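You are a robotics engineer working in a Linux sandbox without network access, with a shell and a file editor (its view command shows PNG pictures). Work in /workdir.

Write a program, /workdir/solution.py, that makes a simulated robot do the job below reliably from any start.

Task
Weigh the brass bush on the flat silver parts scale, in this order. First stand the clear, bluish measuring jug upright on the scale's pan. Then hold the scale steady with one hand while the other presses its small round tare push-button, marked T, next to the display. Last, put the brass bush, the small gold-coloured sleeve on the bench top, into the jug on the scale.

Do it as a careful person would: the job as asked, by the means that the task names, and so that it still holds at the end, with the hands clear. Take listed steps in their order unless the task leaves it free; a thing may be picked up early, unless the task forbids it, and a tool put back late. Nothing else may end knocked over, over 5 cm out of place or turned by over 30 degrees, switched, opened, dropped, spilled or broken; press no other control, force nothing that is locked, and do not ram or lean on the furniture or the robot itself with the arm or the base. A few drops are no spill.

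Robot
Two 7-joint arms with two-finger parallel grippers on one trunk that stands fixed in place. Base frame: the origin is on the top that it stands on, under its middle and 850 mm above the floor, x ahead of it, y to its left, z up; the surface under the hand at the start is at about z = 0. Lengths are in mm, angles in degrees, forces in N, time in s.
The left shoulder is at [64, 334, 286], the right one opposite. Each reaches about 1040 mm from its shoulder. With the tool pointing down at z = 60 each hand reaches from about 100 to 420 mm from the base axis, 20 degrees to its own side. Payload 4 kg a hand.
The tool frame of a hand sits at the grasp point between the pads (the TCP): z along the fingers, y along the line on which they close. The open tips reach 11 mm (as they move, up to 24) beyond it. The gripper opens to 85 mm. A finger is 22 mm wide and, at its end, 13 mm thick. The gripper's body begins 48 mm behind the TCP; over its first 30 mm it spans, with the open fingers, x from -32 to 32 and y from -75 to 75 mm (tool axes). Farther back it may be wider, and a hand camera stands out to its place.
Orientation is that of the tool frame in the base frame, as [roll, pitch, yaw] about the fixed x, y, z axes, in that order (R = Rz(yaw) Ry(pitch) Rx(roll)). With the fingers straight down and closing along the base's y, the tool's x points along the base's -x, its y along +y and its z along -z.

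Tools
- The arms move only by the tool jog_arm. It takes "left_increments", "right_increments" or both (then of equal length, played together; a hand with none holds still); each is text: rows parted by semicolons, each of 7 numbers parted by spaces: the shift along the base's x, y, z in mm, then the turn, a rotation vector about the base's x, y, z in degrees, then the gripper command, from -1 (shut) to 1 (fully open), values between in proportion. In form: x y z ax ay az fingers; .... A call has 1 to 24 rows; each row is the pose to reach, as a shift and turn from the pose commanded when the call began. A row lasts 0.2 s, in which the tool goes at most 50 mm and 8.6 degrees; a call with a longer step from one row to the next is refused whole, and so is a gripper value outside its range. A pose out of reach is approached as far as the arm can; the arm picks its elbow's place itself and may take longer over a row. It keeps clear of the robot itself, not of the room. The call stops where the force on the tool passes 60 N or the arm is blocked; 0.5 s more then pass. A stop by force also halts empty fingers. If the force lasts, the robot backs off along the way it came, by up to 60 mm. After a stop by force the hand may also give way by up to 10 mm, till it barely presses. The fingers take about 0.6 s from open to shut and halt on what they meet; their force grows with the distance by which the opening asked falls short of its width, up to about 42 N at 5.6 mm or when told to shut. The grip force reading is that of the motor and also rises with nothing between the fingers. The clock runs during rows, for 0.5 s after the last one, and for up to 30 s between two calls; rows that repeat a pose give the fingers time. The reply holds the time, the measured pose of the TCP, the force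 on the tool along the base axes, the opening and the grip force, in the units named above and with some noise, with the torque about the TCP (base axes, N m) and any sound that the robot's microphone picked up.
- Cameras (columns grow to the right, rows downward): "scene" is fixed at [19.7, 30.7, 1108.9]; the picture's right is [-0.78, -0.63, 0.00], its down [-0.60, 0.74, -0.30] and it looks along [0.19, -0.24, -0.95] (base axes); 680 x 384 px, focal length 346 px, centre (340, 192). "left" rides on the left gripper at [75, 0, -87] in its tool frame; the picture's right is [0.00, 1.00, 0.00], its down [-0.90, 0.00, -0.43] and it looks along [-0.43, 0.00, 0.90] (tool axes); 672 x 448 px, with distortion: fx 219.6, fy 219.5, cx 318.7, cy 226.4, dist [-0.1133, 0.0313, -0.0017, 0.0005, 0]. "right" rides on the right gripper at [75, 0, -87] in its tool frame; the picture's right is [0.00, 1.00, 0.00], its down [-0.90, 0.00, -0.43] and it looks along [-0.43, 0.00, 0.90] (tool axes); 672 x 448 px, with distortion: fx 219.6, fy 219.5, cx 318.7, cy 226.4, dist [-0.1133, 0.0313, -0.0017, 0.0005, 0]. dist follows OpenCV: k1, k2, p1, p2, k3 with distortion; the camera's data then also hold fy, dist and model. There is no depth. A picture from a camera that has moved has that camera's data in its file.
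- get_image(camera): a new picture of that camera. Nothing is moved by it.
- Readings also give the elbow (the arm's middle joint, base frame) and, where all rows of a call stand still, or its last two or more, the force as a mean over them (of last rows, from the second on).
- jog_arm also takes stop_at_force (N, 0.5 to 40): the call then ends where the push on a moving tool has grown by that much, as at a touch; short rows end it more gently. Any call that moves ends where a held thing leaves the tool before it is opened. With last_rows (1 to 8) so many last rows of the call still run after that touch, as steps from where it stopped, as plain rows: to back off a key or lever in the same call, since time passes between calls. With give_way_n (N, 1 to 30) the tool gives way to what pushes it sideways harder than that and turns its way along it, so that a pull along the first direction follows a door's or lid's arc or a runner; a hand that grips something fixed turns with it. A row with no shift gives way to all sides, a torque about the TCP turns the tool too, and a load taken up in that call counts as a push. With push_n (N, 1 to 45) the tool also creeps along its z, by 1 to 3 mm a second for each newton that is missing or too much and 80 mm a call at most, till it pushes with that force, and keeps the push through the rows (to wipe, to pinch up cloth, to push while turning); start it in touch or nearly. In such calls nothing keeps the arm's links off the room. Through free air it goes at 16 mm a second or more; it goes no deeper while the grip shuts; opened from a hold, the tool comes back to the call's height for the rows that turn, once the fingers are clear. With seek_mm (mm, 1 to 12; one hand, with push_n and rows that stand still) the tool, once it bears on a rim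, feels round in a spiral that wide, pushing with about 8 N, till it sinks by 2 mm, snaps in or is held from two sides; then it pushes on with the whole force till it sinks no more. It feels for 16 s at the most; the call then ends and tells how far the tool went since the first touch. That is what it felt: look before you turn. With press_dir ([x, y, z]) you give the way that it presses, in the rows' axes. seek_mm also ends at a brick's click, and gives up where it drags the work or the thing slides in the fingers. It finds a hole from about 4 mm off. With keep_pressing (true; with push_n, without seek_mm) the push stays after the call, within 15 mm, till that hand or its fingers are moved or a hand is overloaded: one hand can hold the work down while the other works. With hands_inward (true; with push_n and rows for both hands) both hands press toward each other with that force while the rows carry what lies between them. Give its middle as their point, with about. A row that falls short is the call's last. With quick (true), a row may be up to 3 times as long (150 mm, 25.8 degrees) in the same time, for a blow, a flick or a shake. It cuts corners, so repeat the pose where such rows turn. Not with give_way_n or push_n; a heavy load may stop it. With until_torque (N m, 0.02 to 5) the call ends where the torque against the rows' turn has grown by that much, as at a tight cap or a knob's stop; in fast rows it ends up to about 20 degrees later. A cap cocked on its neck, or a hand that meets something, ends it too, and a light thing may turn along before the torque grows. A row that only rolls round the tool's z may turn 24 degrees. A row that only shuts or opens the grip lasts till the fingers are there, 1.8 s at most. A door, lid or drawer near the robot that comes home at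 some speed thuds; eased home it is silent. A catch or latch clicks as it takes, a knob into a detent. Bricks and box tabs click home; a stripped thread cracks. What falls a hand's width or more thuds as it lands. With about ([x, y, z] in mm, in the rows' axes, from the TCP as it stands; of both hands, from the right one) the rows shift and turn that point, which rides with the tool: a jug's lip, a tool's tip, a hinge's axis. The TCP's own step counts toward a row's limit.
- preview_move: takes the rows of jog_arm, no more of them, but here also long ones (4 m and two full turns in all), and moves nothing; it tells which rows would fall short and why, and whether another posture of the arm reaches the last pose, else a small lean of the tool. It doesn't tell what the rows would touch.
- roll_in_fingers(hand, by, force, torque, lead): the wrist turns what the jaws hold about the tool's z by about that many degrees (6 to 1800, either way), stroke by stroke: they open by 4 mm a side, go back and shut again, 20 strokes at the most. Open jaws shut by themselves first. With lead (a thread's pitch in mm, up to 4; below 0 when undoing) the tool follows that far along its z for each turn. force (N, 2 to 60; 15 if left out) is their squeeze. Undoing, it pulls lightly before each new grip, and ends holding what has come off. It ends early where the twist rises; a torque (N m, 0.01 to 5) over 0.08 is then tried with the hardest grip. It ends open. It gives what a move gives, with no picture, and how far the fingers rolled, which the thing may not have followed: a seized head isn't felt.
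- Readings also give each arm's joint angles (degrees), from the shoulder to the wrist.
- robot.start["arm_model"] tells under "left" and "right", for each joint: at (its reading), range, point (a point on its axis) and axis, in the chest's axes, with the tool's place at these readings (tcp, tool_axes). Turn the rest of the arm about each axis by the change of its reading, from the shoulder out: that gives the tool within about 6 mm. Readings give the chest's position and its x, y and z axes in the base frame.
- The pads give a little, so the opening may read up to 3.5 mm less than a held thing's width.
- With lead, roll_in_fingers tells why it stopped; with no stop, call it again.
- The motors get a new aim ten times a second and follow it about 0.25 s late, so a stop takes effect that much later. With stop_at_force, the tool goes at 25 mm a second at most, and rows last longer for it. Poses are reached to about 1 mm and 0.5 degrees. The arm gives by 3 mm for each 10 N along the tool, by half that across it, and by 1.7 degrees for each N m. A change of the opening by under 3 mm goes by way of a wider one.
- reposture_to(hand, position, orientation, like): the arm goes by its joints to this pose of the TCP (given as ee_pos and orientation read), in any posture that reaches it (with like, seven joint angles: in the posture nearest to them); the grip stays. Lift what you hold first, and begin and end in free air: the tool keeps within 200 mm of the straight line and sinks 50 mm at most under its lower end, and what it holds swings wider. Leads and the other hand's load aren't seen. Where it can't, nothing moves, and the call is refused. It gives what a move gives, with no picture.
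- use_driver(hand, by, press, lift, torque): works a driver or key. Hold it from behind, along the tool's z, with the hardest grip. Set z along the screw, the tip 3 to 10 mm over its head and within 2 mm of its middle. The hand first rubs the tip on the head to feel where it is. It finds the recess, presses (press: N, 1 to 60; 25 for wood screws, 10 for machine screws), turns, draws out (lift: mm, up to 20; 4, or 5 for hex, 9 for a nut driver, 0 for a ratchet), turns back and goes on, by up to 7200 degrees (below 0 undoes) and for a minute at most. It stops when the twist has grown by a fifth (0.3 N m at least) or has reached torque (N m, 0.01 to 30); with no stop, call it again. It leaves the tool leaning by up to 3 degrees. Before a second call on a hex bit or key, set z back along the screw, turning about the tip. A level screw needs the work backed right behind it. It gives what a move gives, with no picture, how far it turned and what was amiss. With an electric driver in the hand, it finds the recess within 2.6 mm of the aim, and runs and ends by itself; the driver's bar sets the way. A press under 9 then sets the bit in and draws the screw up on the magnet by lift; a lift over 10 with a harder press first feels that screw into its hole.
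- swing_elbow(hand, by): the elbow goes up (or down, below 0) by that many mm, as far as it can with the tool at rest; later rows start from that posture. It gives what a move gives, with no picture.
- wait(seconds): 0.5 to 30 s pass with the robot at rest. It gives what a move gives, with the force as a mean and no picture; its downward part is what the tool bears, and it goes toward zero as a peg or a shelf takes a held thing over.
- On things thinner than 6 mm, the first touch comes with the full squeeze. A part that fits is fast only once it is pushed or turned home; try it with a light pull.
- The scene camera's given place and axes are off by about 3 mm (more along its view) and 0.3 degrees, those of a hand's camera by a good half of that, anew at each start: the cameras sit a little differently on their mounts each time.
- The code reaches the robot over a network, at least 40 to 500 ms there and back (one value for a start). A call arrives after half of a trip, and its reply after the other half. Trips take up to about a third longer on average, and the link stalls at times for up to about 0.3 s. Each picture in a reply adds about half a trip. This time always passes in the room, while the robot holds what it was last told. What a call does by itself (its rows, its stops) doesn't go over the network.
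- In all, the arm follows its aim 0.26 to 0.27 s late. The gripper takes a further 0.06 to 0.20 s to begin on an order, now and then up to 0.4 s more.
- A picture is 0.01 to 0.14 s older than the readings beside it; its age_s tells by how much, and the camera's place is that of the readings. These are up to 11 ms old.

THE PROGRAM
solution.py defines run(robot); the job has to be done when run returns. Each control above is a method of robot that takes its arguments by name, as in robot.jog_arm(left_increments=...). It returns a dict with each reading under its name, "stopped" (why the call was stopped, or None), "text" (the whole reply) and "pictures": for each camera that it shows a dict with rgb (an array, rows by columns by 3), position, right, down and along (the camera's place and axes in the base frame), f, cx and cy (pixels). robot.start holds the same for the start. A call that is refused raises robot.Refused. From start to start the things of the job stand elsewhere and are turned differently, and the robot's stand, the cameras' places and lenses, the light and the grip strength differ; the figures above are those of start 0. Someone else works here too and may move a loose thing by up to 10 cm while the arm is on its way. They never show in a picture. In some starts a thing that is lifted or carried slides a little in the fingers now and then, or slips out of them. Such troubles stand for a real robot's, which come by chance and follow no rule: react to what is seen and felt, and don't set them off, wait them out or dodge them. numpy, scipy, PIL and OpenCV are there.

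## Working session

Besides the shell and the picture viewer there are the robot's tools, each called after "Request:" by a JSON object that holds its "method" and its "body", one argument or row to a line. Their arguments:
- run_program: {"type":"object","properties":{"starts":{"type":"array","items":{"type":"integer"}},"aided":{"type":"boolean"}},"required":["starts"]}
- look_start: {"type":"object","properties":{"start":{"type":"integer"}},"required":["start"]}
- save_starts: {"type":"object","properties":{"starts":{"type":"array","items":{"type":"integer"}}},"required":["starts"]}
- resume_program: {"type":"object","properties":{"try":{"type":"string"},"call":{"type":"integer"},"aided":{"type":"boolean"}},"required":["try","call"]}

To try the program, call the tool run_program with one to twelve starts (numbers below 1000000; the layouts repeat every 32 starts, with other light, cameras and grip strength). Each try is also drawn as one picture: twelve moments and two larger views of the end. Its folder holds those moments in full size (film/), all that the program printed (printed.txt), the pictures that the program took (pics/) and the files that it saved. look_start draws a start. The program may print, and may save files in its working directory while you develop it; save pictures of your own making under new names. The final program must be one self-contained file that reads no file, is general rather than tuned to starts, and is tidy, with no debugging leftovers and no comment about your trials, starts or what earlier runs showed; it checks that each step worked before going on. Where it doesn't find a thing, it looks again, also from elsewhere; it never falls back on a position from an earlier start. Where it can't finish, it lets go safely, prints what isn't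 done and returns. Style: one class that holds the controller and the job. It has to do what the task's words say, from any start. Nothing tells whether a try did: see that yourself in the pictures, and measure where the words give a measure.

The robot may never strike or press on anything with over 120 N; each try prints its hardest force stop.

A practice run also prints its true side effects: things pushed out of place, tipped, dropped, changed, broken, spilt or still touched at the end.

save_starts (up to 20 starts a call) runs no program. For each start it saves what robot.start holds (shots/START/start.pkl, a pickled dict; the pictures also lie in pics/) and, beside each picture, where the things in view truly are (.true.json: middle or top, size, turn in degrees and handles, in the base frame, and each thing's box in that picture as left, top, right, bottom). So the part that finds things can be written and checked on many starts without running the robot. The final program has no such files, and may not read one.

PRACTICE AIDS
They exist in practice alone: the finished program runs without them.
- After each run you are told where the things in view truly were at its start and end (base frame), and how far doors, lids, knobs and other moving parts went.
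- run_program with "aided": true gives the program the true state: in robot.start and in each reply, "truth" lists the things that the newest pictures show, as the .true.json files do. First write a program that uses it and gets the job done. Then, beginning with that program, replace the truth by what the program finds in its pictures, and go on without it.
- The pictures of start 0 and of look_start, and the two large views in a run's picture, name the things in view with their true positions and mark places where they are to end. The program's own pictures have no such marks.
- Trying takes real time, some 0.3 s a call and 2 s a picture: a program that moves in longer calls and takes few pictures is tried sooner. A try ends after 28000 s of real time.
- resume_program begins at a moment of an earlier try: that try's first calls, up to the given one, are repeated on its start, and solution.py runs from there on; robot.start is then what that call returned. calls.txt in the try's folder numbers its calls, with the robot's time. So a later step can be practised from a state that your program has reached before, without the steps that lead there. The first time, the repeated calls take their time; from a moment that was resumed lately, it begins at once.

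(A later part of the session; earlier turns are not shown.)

Request:
{"method": "run_program", "body": {
  "starts": [150,151,152,153,154,156,157,158,159,136,143,144]
}}

```text
start 150: the program ran to its end; ended at 273 s after 136 calls; force stops 0; side effects: none; picture: runs/017_start150/film.png
truly, at the start (base frame, mm): measuring jug middle [193.0, -25.0, 73.0], turned -132.0 degrees; parts scale pan top [269.0, -501.0, 18.0], turned 81.0 degrees; parts scale middle [287.0, -504.0, 9.0], turned 81.0 degrees; parts scale tare button middle [381.0, -463.0, 19.0], slid to -0.0 (shut 0.0, open 2.0); brass bush middle [249.0, -715.0, 16.0], turned -91.0 degrees; jug top [203.0, -14.0, 4.0], turned -132.0 degrees
truly, at the end (base frame, mm): measuring jug middle [257.0, -499.0, 91.0], turned 167.0 degrees; parts scale pan top [269.0, -501.0, 18.0], turned 81.0 degrees; parts scale middle [287.0, -504.0, 9.0], turned 81.0 degrees; parts scale tare button middle [381.0, -463.0, 19.0], slid to -0.0 (shut 0.0, open 2.0); brass bush middle [267.0, -492.0, 40.0], turned -28.0 degrees; jug top [271.0, -502.0, 22.0], turned 167.0 degrees
truly, parts that move: parts scale tare button slides from 0 (shut) to 2 (open) mm: -0 at the start, -0 to 1.6 on the way, -0 at the end; right bench drawer slides from 0 (shut) to 380 (open) mm: 0 at the start, 0 to 0 on the way, 0 at the end; left bench drawer slides from 0 (shut) to 380 (open) mm: 0 at the start, 0 to 0 on the way, 0 at the end
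Setback: the jug is not where it was seen before.
Setback: the bush slipped out of the right hand.
Setback: the bush slipped out of the right hand.
lookout right scale+jug+bush
lookout right bush
lookout left bush
lookout right bush
Done.

start 151: the program ran to its end; ended at 188 s after 98 calls; force stops 0; side effects: none; picture: runs/017_start151/film.png
truly, at the start (base frame, mm): measuring jug middle [53.0, -205.0, 73.0], turned 0.0 degrees; parts scale pan top [254.0, -6.0, 18.0], turned -79.0 degrees; parts scale middle [236.0, -9.0, 9.0], turned -79.0 degrees; parts scale tare button middle [162.0, -79.0, 19.0], slid to -0.0 (shut 0.0, open 2.0); brass bush middle [166.0, 306.0, 16.0], turned 36.0 degrees; jug top [38.0, -205.0, 4.0], turned 0.0 degrees; spray degreaser trigger middle [607.0, 14.0, 225.0], turned to -0.0 degrees (shut 0.0, open 20.0); rubber stamp middle [480.0, 0.0, 39.0], turned -90.0 degrees; inspection card middle [380.0, 200.0, 1.0], turned -90.0 degrees; ten millimetre gauge block middle [490.0, 111.0, 5.0], turned -83.0 degrees; twenty millimetre gauge block middle [490.0, 159.0, 5.0], turned -87.0 degrees; spray degreaser middle [620.0, -20.0, 135.0], turned -70.0 degrees; thirty millimetre gauge block middle [490.0, 207.0, 5.0], turned -91.0 degrees; fifty millimetre gauge block middle [490.0, 255.0, 5.0], turned -95.0 degrees; steel parts dish middle [410.0, -220.0, 21.0], turned -90.0 degrees; red plug gauge middle [490.0, 340.0, 64.0], turned -90.0 degrees
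truly, at the end (base frame, mm): measuring jug middle [267.0, -4.0, 91.0], turned 11.0 degrees; parts scale pan top [254.0, -6.0, 18.0], turned -79.0 degrees; parts scale middle [236.0, -9.0, 9.0], turned -79.0 degrees; parts scale tare button middle [162.0, -79.0, 19.0], slid to -0.0 (shut 0.0, open 2.0); brass bush middle [251.0, -12.0, 38.0], turned -52.0 degrees; jug top [253.0, -7.0, 22.0], turned 11.0 degrees; orange blank middle [280.0, 460.0, 69.0], turned 30.0 degrees; lid middle [620.0, -570.0, 210.0], turned -90.0 degrees; green plug gauge middle [470.0, 440.0, 64.0], turned -90.0 degrees; red plug gauge middle [490.0, 340.0, 64.0], turned -90.0 degrees; washer middle [460.0, -418.0, 1.0], turned -90.0 degrees; washer middle [471.0, -384.0, 1.0], turned -90.0 degrees; sponge middle [485.0, -580.0, 16.0]; orange blank middle [280.0, 720.0, 69.0], turned 70.0 degrees; washer middle [460.0, -350.0, 1.0], turned -90.0 degrees; water bottle middle [620.0, -570.0, 107.0], turned -90.0 degrees
truly, parts that move: parts scale tare button slides from 0 (shut) to 2 (open) mm: -0 at the start, -0 to 1.5 on the way, -0 at the end; spray degreaser trigger turns from 0 (shut) to 20 (open) degrees: -0 at the start, -0 to -0 on the way, -0 at the end; right bench drawer slides from 0 (shut) to 380 (open) mm: 0 at the start, 0 to 0 on the way, 0 at the end; left bench drawer slides from 0 (shut) to 380 (open) mm: 0 at the start, 0 to 0 on the way, 0 at the end
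rear hold
Setback: the bush slipped out of the right hand.
Done.

start 152: the program ran to its end; ended at 174 s after 86 calls; force stops 0; side effects: none; picture: runs/017_start152/film.png
truly, at the start (base frame, mm): measuring jug middle [274.0, -362.0, 73.0], turned -166.0 degrees; parts scale pan top [210.0, 109.0, 18.0], turned -114.0 degrees; parts scale middle [194.0, 116.0, 9.0], turned -114.0 degrees; parts scale tare button middle [93.0, 101.0, 19.0], slid to -0.0 (shut 0.0, open 2.0); brass bush middle [331.0, 375.0, 16.0], turned 129.0 degrees; jug top [288.0, -358.0, 4.0], turned -166.0 degrees; steel parts dish middle [460.0, -170.0, 21.0], turned -90.0 degrees; spray degreaser trigger middle [657.0, 64.0, 225.0], turned to -0.0 degrees (shut 0.0, open 20.0); washer middle [510.0, -300.0, 1.0], turned -90.0 degrees; washer middle [521.0, -334.0, 1.0], turned -90.0 degrees; nut middle [615.0, -142.0, 18.0], turned -121.0 degrees; inspection card middle [430.0, 250.0, 1.0], turned -90.0 degrees; washer middle [622.0, -173.0, 15.0], turned 128.0 degrees; washer middle [510.0, -368.0, 1.0], turned -90.0 degrees; wing nut middle [634.0, -118.0, 24.0], turned -157.0 degrees; bolt middle [648.0, -148.0, 23.0], turned 90.0 degrees
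truly, at the end (base frame, mm): measuring jug middle [219.0, 96.0, 91.0], turned -49.0 degrees; parts scale pan top [210.0, 109.0, 18.0], turned -114.0 degrees; parts scale middle [194.0, 116.0, 9.0], turned -114.0 degrees; brass bush middle [218.0, 125.0, 38.0], turned -131.0 degrees; jug top [210.0, 108.0, 22.0], turned -49.0 degrees; orange blank middle [330.0, 510.0, 69.0], turned 30.0 degrees; lid middle [670.0, -520.0, 210.0], turned -90.0 degrees; green plug gauge middle [520.0, 490.0, 64.0], turned -90.0 degrees; microfibre cloth middle [342.0, -592.0, 3.0]; red plug gauge middle [540.0, 390.0, 64.0], turned -90.0 degrees; sponge middle [535.0, -530.0, 16.0]; washer middle [510.0, -368.0, 1.0], turned -90.0 degrees
truly, parts that move: parts scale tare button slides from 0 (shut) to 2 (open) mm: -0 at the start, -0 to 1.6 on the way, -0 at the end; spray degreaser trigger turns from 0 (shut) to 20 (open) degrees: -0 at the start, -0 to -0 on the way, -0 at the end; right bench drawer slides from 0 (shut) to 380 (open) mm: 0 at the start, 0 to 0 on the way, 0 at the end; left bench drawer slides from 0 (shut) to 380 (open) mm: 0 at the start, 0 to 0 on the way, 0 at the end
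rear hold
Done.

start 153: the program ran to its end; ended at 174 s after 91 calls; force stops 0; side effects: none; picture: runs/017_start153/film.png
truly, at the start (base frame, mm): measuring jug middle [224.0, -38.0, 73.0], turned 42.0 degrees; parts scale pan top [161.0, -570.0, 18.0], turned 89.0 degrees; parts scale middle [179.0, -570.0, 9.0], turned 89.0 degrees; parts scale tare button middle [266.0, -516.0, 19.0], slid to -0.0 (shut 0.0, open 2.0); brass bush middle [259.0, -428.0, 16.0], turned -57.0 degrees; jug top [213.0, -48.0, 4.0], turned 42.0 degrees
truly, at the end (base frame, mm): measuring jug middle [147.0, -568.0, 91.0], turned 178.0 degrees; parts scale pan top [161.0, -570.0, 18.0], turned 89.0 degrees; parts scale middle [179.0, -570.0, 9.0], turned 89.0 degrees; parts scale tare button middle [266.0, -516.0, 19.0], slid to -0.0 (shut 0.0, open 2.0); brass bush middle [168.0, -568.0, 38.0], turned -101.0 degrees; jug top [162.0, -569.0, 22.0], turned 178.0 degrees
truly, parts that move: parts scale tare button slides from 0 (shut) to 2 (open) mm: -0 at the start, -0 to 1.3 on the way, -0 at the end; right bench drawer slides from 0 (shut) to 380 (open) mm: 0 at the start, 0 to 0 on the way, 0 at the end
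Setback: the jug is not where it was seen before.
Done.

start 154: the program ran to its end; ended at 181 s after 98 calls; force stops 0; side effects: none; picture: runs/017_start154/film.png
truly, at the start (base frame, mm): measuring jug middle [276.0, 293.0, 73.0], turned -108.0 degrees; parts scale pan top [246.0, -110.0, 18.0], turned 127.0 degrees; parts scale middle [260.0, -99.0, 9.0], turned 127.0 degrees; parts scale tare button middle [295.0, -3.0, 19.0], slid to -0.0 (shut 0.0, open 2.0); brass bush middle [264.0, -387.0, 16.0], turned -73.0 degrees; jug top [281.0, 307.0, 4.0], turned -108.0 degrees
truly, at the end (base frame, mm): measuring jug middle [231.0, -117.0, 91.0], turned -148.0 degrees; parts scale pan top [246.0, -110.0, 18.0], turned 127.0 degrees; parts scale middle [260.0, -99.0, 9.0], turned 127.0 degrees; parts scale tare button middle [295.0, -3.0, 19.0], slid to -0.0 (shut 0.0, open 2.0); brass bush middle [246.0, -104.0, 38.0], turned -48.0 degrees; jug top [244.0, -109.0, 22.0], turned -148.0 degrees
truly, parts that move: parts scale tare button slides from 0 (shut) to 2 (open) mm: -0 at the start, -0 to 1.6 on the way, -0 at the end
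Setback: the jug is not where it was seen before.
Setback: the bush slipped out of the left hand.
Done.

start 156: the program ran to its end; ended at 148 s after 76 calls; force stops 0; side effects: none; picture: runs/017_start156/film.png
truly, at the start (base frame, mm): measuring jug middle [243.0, 66.0, 73.0], turned -4.0 degrees; parts scale pan top [414.0, 257.0, 18.0], turned -179.0 degrees; parts scale middle [414.0, 275.0, 9.0], turned -179.0 degrees; parts scale tare button middle [357.0, 360.0, 19.0], slid to -0.0 (shut 0.0, open 2.0); brass bush middle [445.0, 122.0, 16.0], turned 77.0 degrees; jug top [228.0, 67.0, 4.0], turned -4.0 degrees; spray degreaser trigger middle [414.0, -307.0, 225.0], turned to -0.0 degrees (shut 0.0, open 20.0); rubber stamp middle [400.0, -180.0, 39.0], turned -180.0 degrees
truly, at the end (base frame, mm): measuring jug middle [407.0, 248.0, 91.0], turned -123.0 degrees; parts scale pan top [414.0, 257.0, 18.0], turned -179.0 degrees; parts scale middle [414.0, 275.0, 9.0], turned -179.0 degrees; parts scale tare button middle [357.0, 360.0, 19.0], slid to -0.0 (shut 0.0, open 2.0); brass bush middle [418.0, 263.0, 38.0], turned 85.0 degrees; jug top [415.0, 260.0, 22.0], turned -123.0 degrees; spray degreaser trigger middle [414.0, -307.0, 225.0], turned to -0.0 degrees (shut 0.0, open 20.0); spray degreaser middle [380.0, -320.0, 135.0], turned -160.0 degrees; nut middle [232.0, -316.0, 18.0], turned -174.0 degrees; washer middle [208.0, -335.0, 15.0], turned -165.0 degrees; nut middle [192.0, -322.0, 23.0], turned 141.0 degrees; wing nut middle [232.0, -284.0, 24.0], turned 113.0 degrees; nut middle [178.0, -328.0, 18.0], turned -83.0 degrees; bolt middle [202.0, -298.0, 23.0], turned 0.0 degrees; steel parts dish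 middle [200.0, -300.0, 21.0], turned -180.0 degrees; nut middle [208.0, -265.0, 18.0], turned 149.0 degrees
truly, parts that move: parts scale tare button slides from 0 (shut) to 2 (open) mm: -0 at the start, -0 to 1.5 on the way, -0 at the end; spray degreaser trigger turns from 0 (shut) to 20 (open) degrees: -0 at the start, -0 to -0 on the way, -0 at the end; left bench drawer slides from 0 (shut) to 380 (open) mm: 0 at the start, 0 to 0 on the way, 0 at the end
rear hold
Done.

start 157: the program ran to its end; ended at 174 s after 79 calls; force stops 0; side effects: none; picture: runs/017_start157/film.png
truly, at the start (base frame, mm): measuring jug middle [299.0, 103.0, 73.0], turned 109.0 degrees; parts scale pan top [272.0, -151.0, 18.0], turned 99.0 degrees; parts scale middle [290.0, -148.0, 9.0], turned 99.0 degrees; parts scale tare button middle [366.0, -80.0, 19.0], slid to -0.0 (shut 0.0, open 2.0); brass bush middle [89.0, -143.0, 16.0], turned 35.0 degrees; jug top [304.0, 89.0, 4.0], turned 109.0 degrees
truly, at the end (base frame, mm): measuring jug middle [255.0, -143.0, 91.0], turned 156.0 degrees; parts scale pan top [272.0, -151.0, 18.0], turned 99.0 degrees; parts scale middle [290.0, -148.0, 9.0], turned 99.0 degrees; parts scale tare button middle [366.0, -80.0, 19.0], slid to -0.0 (shut 0.0, open 2.0); brass bush middle [272.0, -149.0, 38.0], turned 113.0 degrees; jug top [268.0, -149.0, 22.0], turned 156.0 degrees
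truly, parts that move: parts scale tare button slides from 0 (shut) to 2 (open) mm: -0 at the start, -0 to 1.6 on the way, -0 at the end; right bench drawer slides from 0 (shut) to 380 (open) mm: 0 at the start, 0 to 0 on the way, 0 at the end; left bench drawer slides from 0 (shut) to 380 (open) mm: 0 at the start, 0 to 0 on the way, 0 at the end
Done.

start 158: the program ran to its end; ended at 249 s after 121 calls; force stops 0; side effects: none; picture: runs/017_start158/film.png
truly, at the start (base frame, mm): measuring jug middle [130.0, -545.0, 73.0], turned 116.0 degrees; parts scale pan top [222.0, -141.0, 18.0], turned -76.0 degrees; parts scale middle [205.0, -145.0, 9.0], turned -76.0 degrees; parts scale tare button middle [135.0, -219.0, 19.0], slid to -0.0 (shut 0.0, open 2.0); brass bush middle [102.0, 180.0, 16.0], turned 8.0 degrees; jug top [136.0, -558.0, 4.0], turned 116.0 degrees; spray degreaser trigger middle [657.0, -136.0, 225.0], turned to -0.0 degrees (shut 0.0, open 20.0); spray degreaser middle [670.0, -170.0, 135.0], turned -70.0 degrees; rubber stamp middle [530.0, -150.0, 39.0], turned -90.0 degrees; ten millimetre gauge block middle [540.0, -39.0, 5.0], turned -83.0 degrees; twenty millimetre gauge block middle [540.0, 9.0, 5.0], turned -87.0 degrees; inspection card middle [430.0, 50.0, 1.0], turned -90.0 degrees; thirty millimetre gauge block middle [540.0, 57.0, 5.0], turned -91.0 degrees; fifty millimetre gauge block middle [540.0, 105.0, 5.0], turned -95.0 degrees; red plug gauge middle [540.0, 190.0, 64.0], turned -90.0 degrees; steel setting ring middle [650.0, 30.0, 11.0], turned -90.0 degrees
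truly, at the end (base frame, mm): measuring jug middle [224.0, -159.0, 91.0], turned -76.0 degrees; parts scale pan top [222.0, -141.0, 18.0], turned -76.0 degrees; parts scale middle [205.0, -145.0, 9.0], turned -76.0 degrees; parts scale tare button middle [135.0, -219.0, 19.0], slid to -0.0 (shut 0.0, open 2.0); brass bush middle [212.0, -143.0, 38.0], turned 65.0 degrees; jug top [221.0, -145.0, 22.0], turned -76.0 degrees; orange blank middle [330.0, 570.0, 69.0], turned 70.0 degrees; orange blank middle [330.0, 310.0, 69.0], turned 30.0 degrees; orange blank middle [522.0, 582.0, 73.0], turned -10.0 degrees; steel parts dish middle [460.0, -370.0, 21.0], turned -90.0 degrees; washer middle [510.0, -500.0, 1.0], turned -90.0 degrees; green plug gauge middle [520.0, 290.0, 64.0], turned -90.0 degrees; washer middle [521.0, -534.0, 1.0], turned -90.0 degrees; washer middle [510.0, -568.0, 1.0], turned -90.0 degrees; orange blank middle [655.0, 455.0, 73.0], turned -50.0 degrees
truly, parts that move: parts scale tare button slides from 0 (shut) to 2 (open) mm: -0 at the start, -0 to 1.6 on the way, -0 at the end; spray degreaser trigger turns from 0 (shut) to 20 (open) degrees: -0 at the start, -0 to -0 on the way, -0 at the end; right bench drawer slides from 0 (shut) to 380 (open) mm: 0 at the start, 0 to 0 on the way, 0 at the end
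rear hold
Setback: a move was refused: it found no way there; nothing moved.
rear hold
lookout right display0
Done.

start 159: the program ran to its end; ended at 178 s after 91 calls; force stops 0; side effects: none; picture: runs/017_start159/film.png
truly, at the start (base frame, mm): measuring jug middle [245.0, 201.0, 73.0], turned -44.0 degrees; parts scale pan top [199.0, -117.0, 18.0], turned 78.0 degrees; parts scale middle [217.0, -121.0, 9.0], turned 78.0 degrees; parts scale tare button middle [312.0, -85.0, 19.0], slid to -0.0 (shut 0.0, open 2.0); brass bush middle [-107.0, -470.0, 16.0], turned 71.0 degrees; jug top [234.0, 211.0, 4.0], turned -44.0 degrees
truly, at the end (base frame, mm): measuring jug middle [187.0, -113.0, 91.0], turned 167.0 degrees; parts scale pan top [199.0, -117.0, 18.0], turned 78.0 degrees; parts scale middle [217.0, -121.0, 9.0], turned 78.0 degrees; parts scale tare button middle [312.0, -85.0, 19.0], slid to -0.0 (shut 0.0, open 2.0); brass bush middle [203.0, -114.0, 38.0], turned -83.0 degrees; jug top [201.0, -117.0, 22.0], turned 167.0 degrees
truly, parts that move: parts scale tare button slides from 0 (shut) to 2 (open) mm: -0 at the start, -0 to 1.6 on the way, -0 at the end; right bench drawer slides from 0 (shut) to 380 (open) mm: 0 at the start, 0 to 0 on the way, 0 at the end
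Setback: the jug is not where it was seen before.
Done.

start 136: the program ran to its end; ended at 204 s after 92 calls; force stops 0; side effects: none; picture: runs/017_start136/film.png
truly, at the start (base frame, mm): measuring jug middle [195.0, -590.0, 73.0], turned 35.0 degrees; parts scale pan top [137.0, -155.0, 18.0], turned -92.0 degrees; parts scale middle [119.0, -154.0, 9.0], turned -92.0 degrees; parts scale tare button middle [31.0, -206.0, 19.0], slid to -0.0 (shut 0.0, open 2.0); brass bush middle [291.0, -29.0, 16.0], turned 78.0 degrees; jug top [183.0, -598.0, 4.0], turned 35.0 degrees; spray degreaser trigger middle [607.0, -186.0, 225.0], turned to -0.0 degrees (shut 0.0, open 20.0); spray degreaser middle [620.0, -220.0, 135.0], turned -70.0 degrees; rubber stamp middle [480.0, -200.0, 39.0], turned -90.0 degrees; ten millimetre gauge block middle [490.0, -89.0, 5.0], turned -83.0 degrees; twenty millimetre gauge block middle [490.0, -41.0, 5.0], turned -87.0 degrees; thirty millimetre gauge block middle [490.0, 7.0, 5.0], turned -91.0 degrees; inspection card middle [380.0, 0.0, 1.0], turned -90.0 degrees; fifty millimetre gauge block middle [490.0, 55.0, 5.0], turned -95.0 degrees; steel setting ring middle [600.0, -20.0, 11.0], turned -90.0 degrees; red plug gauge middle [490.0, 140.0, 64.0], turned -90.0 degrees
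truly, at the end (base frame, mm): measuring jug middle [140.0, -149.0, 91.0], turned 63.0 degrees; parts scale pan top [137.0, -155.0, 18.0], turned -92.0 degrees; parts scale middle [119.0, -154.0, 9.0], turned -92.0 degrees; parts scale tare button middle [31.0, -206.0, 19.0], slid to -0.0 (shut 0.0, open 2.0); brass bush middle [132.0, -165.0, 38.0], turned 54.0 degrees; jug top [134.0, -162.0, 22.0], turned 63.0 degrees; orange blank middle [280.0, 520.0, 69.0], turned 70.0 degrees; orange blank middle [472.0, 532.0, 73.0], turned -10.0 degrees; orange blank middle [280.0, 260.0, 69.0], turned 30.0 degrees; steel parts dish middle [410.0, -420.0, 21.0], turned -90.0 degrees; spray degreaser trigger middle [607.0, -186.0, 225.0], turned to -0.0 degrees (shut 0.0, open 20.0); orange blank middle [600.0, 535.0, 73.0], turned -90.0 degrees; orange blank middle [605.0, 405.0, 73.0], turned -50.0 degrees; washer middle [460.0, -550.0, 1.0], turned -90.0 degrees; washer middle [471.0, -584.0, 1.0], turned -90.0 degrees; grey parts tray middle [540.0, 470.0, 18.0], turned -89.0 degrees
truly, parts that move: parts scale tare button slides from 0 (shut) to 2 (open) mm: -0 at the start, -0 to 1.6 on the way, -0 at the end; spray degreaser trigger turns from 0 (shut) to 20 (open) degrees: -0 at the start, -0 to -0 on the way, -0 at the end
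rear hold
lookout left display0
Done.

start 143: the program ran to its end; ended at 290 s after 160 calls; force stops 0; side effects: none; picture: runs/017_start143/film.png
truly, at the start (base frame, mm): measuring jug middle [358.0, -352.0, 73.0], turned -87.0 degrees; parts scale pan top [215.0, 16.0, 18.0], turned -78.0 degrees; parts scale middle [197.0, 12.0, 9.0], turned -78.0 degrees; parts scale tare button middle [124.0, -59.0, 19.0], slid to -0.0 (shut 0.0, open 2.0); brass bush middle [426.0, 354.0, 16.0], turned 101.0 degrees; jug top [357.0, -337.0, 4.0], turned -87.0 degrees; spray degreaser trigger middle [657.0, 64.0, 225.0], turned to -0.0 degrees (shut 0.0, open 20.0)
truly, at the end (base frame, mm): measuring jug middle [228.0, 16.0, 91.0], turned 12.0 degrees; parts scale pan top [215.0, 16.0, 18.0], turned -78.0 degrees; parts scale middle [197.0, 12.0, 9.0], turned -78.0 degrees; parts scale tare button middle [124.0, -59.0, 19.0], slid to -0.0 (shut 0.0, open 2.0); brass bush middle [213.0, -7.0, 38.0], turned -54.0 degrees; jug top [214.0, 13.0, 22.0], turned 12.0 degrees; orange blank middle [330.0, 510.0, 69.0], turned 30.0 degrees; lid middle [670.0, -520.0, 210.0], turned -90.0 degrees; green plug gauge middle [520.0, 490.0, 64.0], turned -90.0 degrees; microfibre cloth middle [342.0, -592.0, 3.0]; red plug gauge middle [540.0, 390.0, 64.0], turned -90.0 degrees; sponge middle [535.0, -530.0, 16.0]; washer middle [510.0, -368.0, 1.0], turned -90.0 degrees
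truly, parts that move: parts scale tare button slides from 0 (shut) to 2 (open) mm: -0 at the start, -0 to 1.5 on the way, -0 at the end; spray degreaser trigger turns from 0 (shut) to 20 (open) degrees: -0 at the start, -0 to -0 on the way, -0 at the end
lookout left scale+jug+bush
lookout left jug
rear hold
lookout left display0
Setback: the bush slipped out of the left hand.
Setback: the bush slipped out of the left hand.
Setback: the bush slipped out of the left hand.
Setback: the bush slipped out of the left hand.
Done.

start 144: the program ran to its end; ended at 261 s after 103 calls; force stops 0; side effects: none; picture: runs/017_start144/film.png
truly, at the start (base frame, mm): measuring jug middle [120.0, -588.0, 73.0], turned 72.0 degrees; parts scale pan top [209.0, -46.0, 18.0], turned -44.0 degrees; parts scale middle [197.0, -59.0, 9.0], turned -44.0 degrees; parts scale tare button middle [177.0, -159.0, 19.0], slid to -0.0 (shut 0.0, open 2.0); brass bush middle [164.0, 294.0, 16.0], turned 20.0 degrees; jug top [116.0, -602.0, 4.0], turned 72.0 degrees; spray degreaser trigger middle [657.0, -136.0, 225.0], turned to -0.0 degrees (shut 0.0, open 20.0)
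truly, at the end (base frame, mm): measuring jug middle [212.0, -31.0, 91.0], turned 77.0 degrees; parts scale pan top [209.0, -46.0, 18.0], turned -44.0 degrees; parts scale middle [197.0, -59.0, 9.0], turned -44.0 degrees; parts scale tare button middle [178.0, -159.0, 19.0], slid to -0.0 (shut 0.0, open 2.0); brass bush middle [213.0, -51.0, 38.0], turned 49.0 degrees; jug top [209.0, -45.0, 22.0], turned 77.0 degrees; orange blank middle [330.0, 570.0, 69.0], turned 70.0 degrees; orange blank middle [330.0, 310.0, 69.0], turned 30.0 degrees; orange blank middle [522.0, 582.0, 73.0], turned -10.0 degrees; steel parts dish middle [460.0, -370.0, 21.0], turned -90.0 degrees; washer middle [510.0, -500.0, 1.0], turned -90.0 degrees; green plug gauge middle [520.0, 290.0, 64.0], turned -90.0 degrees; washer middle [521.0, -534.0, 1.0], turned -90.0 degrees; washer middle [510.0, -568.0, 1.0], turned -90.0 degrees; orange blank middle [655.0, 455.0, 73.0], turned -50.0 degrees
truly, parts that move: parts scale tare button slides from 0 (shut) to 2 (open) mm: -0 at the start, -0 to -0 on the way, -0 at the end; spray degreaser trigger turns from 0 (shut) to 20 (open) degrees: -0 at the start, -0 to -0 on the way, -0 at the end; right bench drawer slides from 0 (shut) to 380 (open) mm: 0 at the start, 0 to 0 on the way, 0 at the end; left bench drawer slides from 0 (shut) to 380 (open) mm: 0 at the start, 0 to 0 on the way, 0 at the end
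Setback: the arms have no free way.
rear hold
lookout right display0
Done.
```

```bash
cd /workdir; ls runs | tail -20; cat runs/017_start144/log.txt | head -200
```

```text
013_start19
013_start20
013_start21
014_start19
015_start19
016_start0
016_start2
016_start21
017_start136
017_start143
017_start144
017_start150
017_start151
017_start152
017_start153
017_start154
017_start156
017_start157
017_start158
017_start159
1 pic scene
2 pic left
3 pic right
   spot ['scale', 'jug', 'bush'] ['scene', 'left', 'right'] True {'scale': [196, -59, 0, 317], 'jug': [114, -601, 0, 72], 'bush': [161, 299, 0, 0]} lost []
4 t8 jog r [67 -680 432] q [-69 5 23 79 -2 97 -88] F [0 0 0] w 48.5  
5 t11 rep l [456 245 443] q [12 13 1 66 0 100 131] dq=0 F [-1 0 1] w 85.2  
6 t13 rep l [345 462 397] q [-13 0 12 91 0 90 131] dq=12 F [0 0 0] w 85.2  
7 t17 rep r [170 -618 317] q [-57 2 10 102 3 78 -42] dq=9 F [0 0 1] w 48.5  
8 t19 rep r [168 -619 206] q [-66 10 0 117 4 57 -44] dq=0 F [-1 -1 0] w 48.5  
9 pic right
   spot ['jug'] ['right'] True {'jug': [115, -602, 0, 72]} lost []
10 t22 jog r [170 -618 186] q [-66 12 0 119 4 53 -44] F [0 0 0] w 48.5  
11 pic right
   spot ['jug'] ['right'] True {'jug': [115, -602, 0, 72]} lost []
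12 t26 jog r [169 -620 133] q [-65 18 1 124 5 42 -45] F [0 0 0] w 48.5  
13 pic right
   spot ['jug'] ['right'] True {'jug': [115, -602, 0, 72]} lost []
14 t29 jog r [170 -620 133] q [-66 18 1 124 4 42 -45] F [0 1 0] w 5.3  
15 t31 jog r [170 -620 186] q [-65 12 1 119 4 52 -44] F [-1 0 -2] w 5.3  
16 t34 rep r [229 -486 186] q [-48 2 -8 130 3 52 -68] dq=9 F [0 0 -1] w 5.3  
17 t36 rep r [266 -347 185] q [-29 0 -22 132 -1 52 -98] dq=22 F [0 0 -2] w 5.3  
18 t40 rep r [275 -204 185] q [23 5 -3 128 -3 51 -129] dq=1 F [0 0 -2] w 5.3  
19 t42 rep r [264 -59 185] q [49 15 -1 115 -5 52 -150] dq=0 F [-1 0 -1] w 5.3  
20 pic right
   spot ['scale'] ['right'] True {'scale': [196, -58, 0, 316]} lost []
21 t44 jog r [264 -58 186] q [49 15 -1 115 -5 53 -150] F [1 0 -2] w 5.3  
22 t48 jog r [265 -58 151] q [49 18 -1 117 -5 46 -149] F [0 -1 0] w 5.3 touch 
23 pic right
   spot ['scale'] ['right'] True {'scale': [196, -58, 0, 317]} lost []
24 t52 jog r [265 -58 151] q [49 18 -1 117 -5 46 -149] F [0 0 0] w 34.7  
25 t54 jog r [264 -58 224] q [49 12 0 110 -4 60 -151] F [0 0 -1] w 34.7  
26 pic scene
27 pic left
28 pic right
   spot ['scale', 'jug', 'bush'] ['scene', 'left', 'right'] True {'scale': [195, -58, 0, 317], 'jug': [208, -45, 18, 78], 'bush': [161, 299, 0, 0]} lost []
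29 t63 jog l [345 462 397] q [-13 0 12 91 0 90 131] F [0 0 -1] w 0.2  
30 t65 jog r [264 -57 224] q [49 12 0 110 -4 60 -151] F [0 0 0] w 0.0  
## Setback: the arms have no free way.
31 pic scene
32 pic left
33 pic right
   spot ['scale', 'jug', 'bush'] ['scene', 'left', 'right'] True {'scale': [196, -58, 0, 317], 'jug': [208, -44, 18, 78], 'bush': [161, 299, 0, 0]} lost []
34 t89 rep r [264 -57 329] q [49 6 0 96 -4 80 -152] dq=0 F [0 0 0] w 0.0  
35 t92 rep r [379 -249 364] q [20 3 8 93 -2 85 -151] dq=8 F [1 0 0] w 0.0  
36 t95 rep r [345 -462 397] q [1 -1 26 91 0 90 -150] dq=26 F [0 0 0] w 0.0  
37 t98 rep l [597 116 430] q [7 9 -6 91 -25 42 110] dq=3 F [0 0 0] w 0.2  
38 t102 rep l [567 -184 510] q [35 18 -14 90 -47 -4 84] dq=6 F [1 -1 -1] w 0.2  
39 t105 rep l [415 -273 442] q [55 27 -31 91 -80 -52 71] dq=2 F [1 -1 0] w 0.2  
40 t109 rep l [188 -157 324] q [76 36 -48 91 -107 -100 51] dq=1 F [1 0 0] w 0.2  
41 t111 rep l [163 -157 76] q [85 62 -37 99 -97 -90 21] dq=2 F [-1 -1 0] w 0.2  
42 t119 rep r [324 2 329] q [49 24 0 73 -4 94 -20] dq=0 F [0 0 1] w 0.0  
43 t122 rep r [306 -16 76] q [46 45 0 91 -8 68 -14] dq=0 F [0 0 0] w 0.0  
44 pic right
   spot ['scale'] ['right'] True {'scale': [199, -62, 0, 317]} lost []
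## rear hold
45 t124 jog r [311 -19 57] q [45 47 0 91 -8 66 -12] F [-1 0 0] w 0.0  
46 t127 jog r [311 -19 44] q [46 48 0 91 -7 64 -12] F [0 0 0] w 0.0 touch 
47 t130 jog r [311 -19 44] q [46 48 0 91 -7 64 -12] F [-1 -2 10] w 0.0  
48 pic left
   spot ['scale'] ['left'] False {'scale': [199, -62, 0, 317]} lost []
49 pic scene
50 pic right
   spot ['scale'] ['scene', 'right'] True {'scale': [200, -62, 0, 318]} lost []
51 t137 jog l [169 -161 50] q [85 64 -36 98 -95 -89 20] F [0 0 0] w 0.2  
52 t140 jog l [169 -161 41] q [86 65 -35 98 -95 -88 19] F [0 -1 2] w 0.2 touch {'heard': 'click'}
53 t142 jog l [169 -162 51] q [85 64 -36 98 -95 -88 20] F [0 0 0] w 0.2  
54 wait 
55 t147 jog r [310 -20 45] q [46 48 0 91 -7 64 -12] F [-1 0 -1] w 0.0  
56 t148 jog l [170 -161 76] q [85 61 -36 99 -97 -89 22] F [0 1 0] w 0.2  
57 t150 jog r [311 -19 77] q [46 45 0 90 -7 68 -12] F [1 0 -1] w 0.0  
58 pic left
   display None
59 pic right
   display None
60 t162 rep r [329 -1 329] q [48 24 0 73 -4 94 -18] dq=0 F [0 0 1] w 0.0  
61 t165 rep r [422 -246 370] q [11 12 0 81 -2 92 -15] dq=0 F [0 -1 0] w 0.0  
62 t168 rep r [345 -462 397] q [-13 0 12 90 0 90 -12] dq=11 F [0 0 1] w 0.0  
63 t170 rep l [170 -162 324] q [81 36 -43 89 -109 -99 52] dq=2 F [0 0 0] w 0.2  
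64 t174 rep l [414 -277 451] q [54 27 -32 89 -82 -52 44] dq=0 F [-1 0 0] w 0.2  
65 t177 rep l [571 -178 527] q [26 18 -23 89 -55 -5 38] dq=1 F [0 0 0] w 0.2  
66 t181 rep l [598 120 440] q [2 9 -10 90 -28 43 30] dq=0 F [0 0 0] w 0.2  
67 t184 rep l [346 462 397] q [-16 0 9 90 0 90 22] dq=9 F [0 0 0] w 0.2  
68 t187 rep r [255 -222 374] q [33 -13 4 105 0 88 -25] dq=1 F [0 0 0] w 0.0  
69 t190 rep r [76 -194 333] q [79 -25 -2 119 -1 86 -36] dq=3 F [0 0 1] w 0.0  
## lookout right display0
70 pic right
   display True
71 pic scene
72 pic left
73 pic right
   spot ['scale', 'jug', 'bush'] ['scene', 'left', 'right'] True {'scale': [199, -62, 0, 316], 'jug': [210, -48, 18, 75], 'bush': [161, 299, 0, 0]} lost []
74 t201 jog r [76 -194 333] q [79 -24 -2 119 -1 86 -36] F [0 0 0] w 61.9  
75 t203 rep l [346 462 397] q [-16 0 9 90 0 90 22] dq=9 F [0 1 -1] w 0.2  
76 t206 rep r [118 69 394] q [74 10 -3 80 -6 87 -78] dq=2 F [0 0 -1] w 61.9  
77 t209 rep r [187 299 311] q [74 45 3 40 -13 90 -118] dq=1 F [-1 -1 0] w 61.9  
78 t210 rep r [186 298 256] q [74 44 2 50 -13 80 -116] dq=1 F [0 0 -1] w 61.9  
79 t213 rep r [161 299 91] q [76 51 1 68 -14 55 -113] dq=1 F [1 0 0] w 61.9  
80 pic right
   spot ['bush'] ['right'] True {'bush': [163, 293, 0, 0]} lost []
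81 t216 jog r [163 292 68] q [76 52 1 71 -14 52 -112] F [1 -1 0] w 61.9  
82 pic right
   spot ['bush'] ['right'] True {'bush': [163, 293, 0, 0]} lost []
83 t219 jog r [163 294 31] q [76 56 1 72 -15 48 -111] F [-1 1 1] w 61.9  
84 pic right
   spot ['bush'] ['right'] True {'bush': [163, 292, 0, 0]} lost []
85 t222 jog r [163 294 31] q [76 55 1 72 -15 48 -111] F [-1 0 -1] w 29.6  
86 t224 jog r [163 294 77] q [76 52 2 70 -15 53 -112] F [0 0 -1] w 29.6  
87 t227 rep r [180 167 77] q [72 41 0 94 -10 44 -99] dq=0 F [0 0 -1] w 29.6  
88 t229 rep r [190 98 221] q [70 23 0 95 -6 62 -95] dq=0 F [0 0 -1] w 29.6  
89 t231 rep r [209 -52 221] q [62 7 0 116 0 57 -77] dq=0 F [0 0 -2] w 29.6  
90 pic right
   spot ['jug'] ['right'] True {'jug': [208, -47, 18, 78]} lost []
91 t234 jog r [207 -49 213] q [62 8 0 117 0 55 -74] F [0 0 -2] w 29.6  
92 t239 jog r [207 -50 100] q [62 21 -1 127 1 32 -75] F [0 0 0] w 29.6  
93 t240 jog r [207 -50 101] q [62 21 -1 127 1 32 -75] F [0 0 0] w 34.1  
94 t242 jog r [207 -50 101] q [62 21 -1 127 1 32 -75] F [0 0 -1] w 9.8  
95 t244 jog r [206 -49 221] q [61 7 -1 116 0 57 -75] F [1 -1 -1] w 9.8  
96 pic scene
97 pic left
98 pic right
   spot ['scale', 'jug', 'bush'] ['scene', 'left', 'right'] True {'scale': [196, -61, 0, 317], 'jug': [208, -47, 18, 78], 'bush': [212, -52, 18, 0]} lost []
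99 t251 rep l [346 462 397] q [-16 0 9 90 0 90 22] dq=9 F [1 0 0] w 0.2  
100 t254 rep r [206 -49 330] q [60 1 -2 101 0 78 -74] dq=0 F [0 1 -1] w 9.8  
101 t256 rep r [361 -228 364] q [37 0 18 96 0 84 -74] dq=19 F [0 0 0] w 9.8  
102 t260 rep r [346 -462 397] q [13 -1 38 91 0 90 -75] dq=38 F [0 0 0] w 9.8  
## Done.
103 pic scene
```

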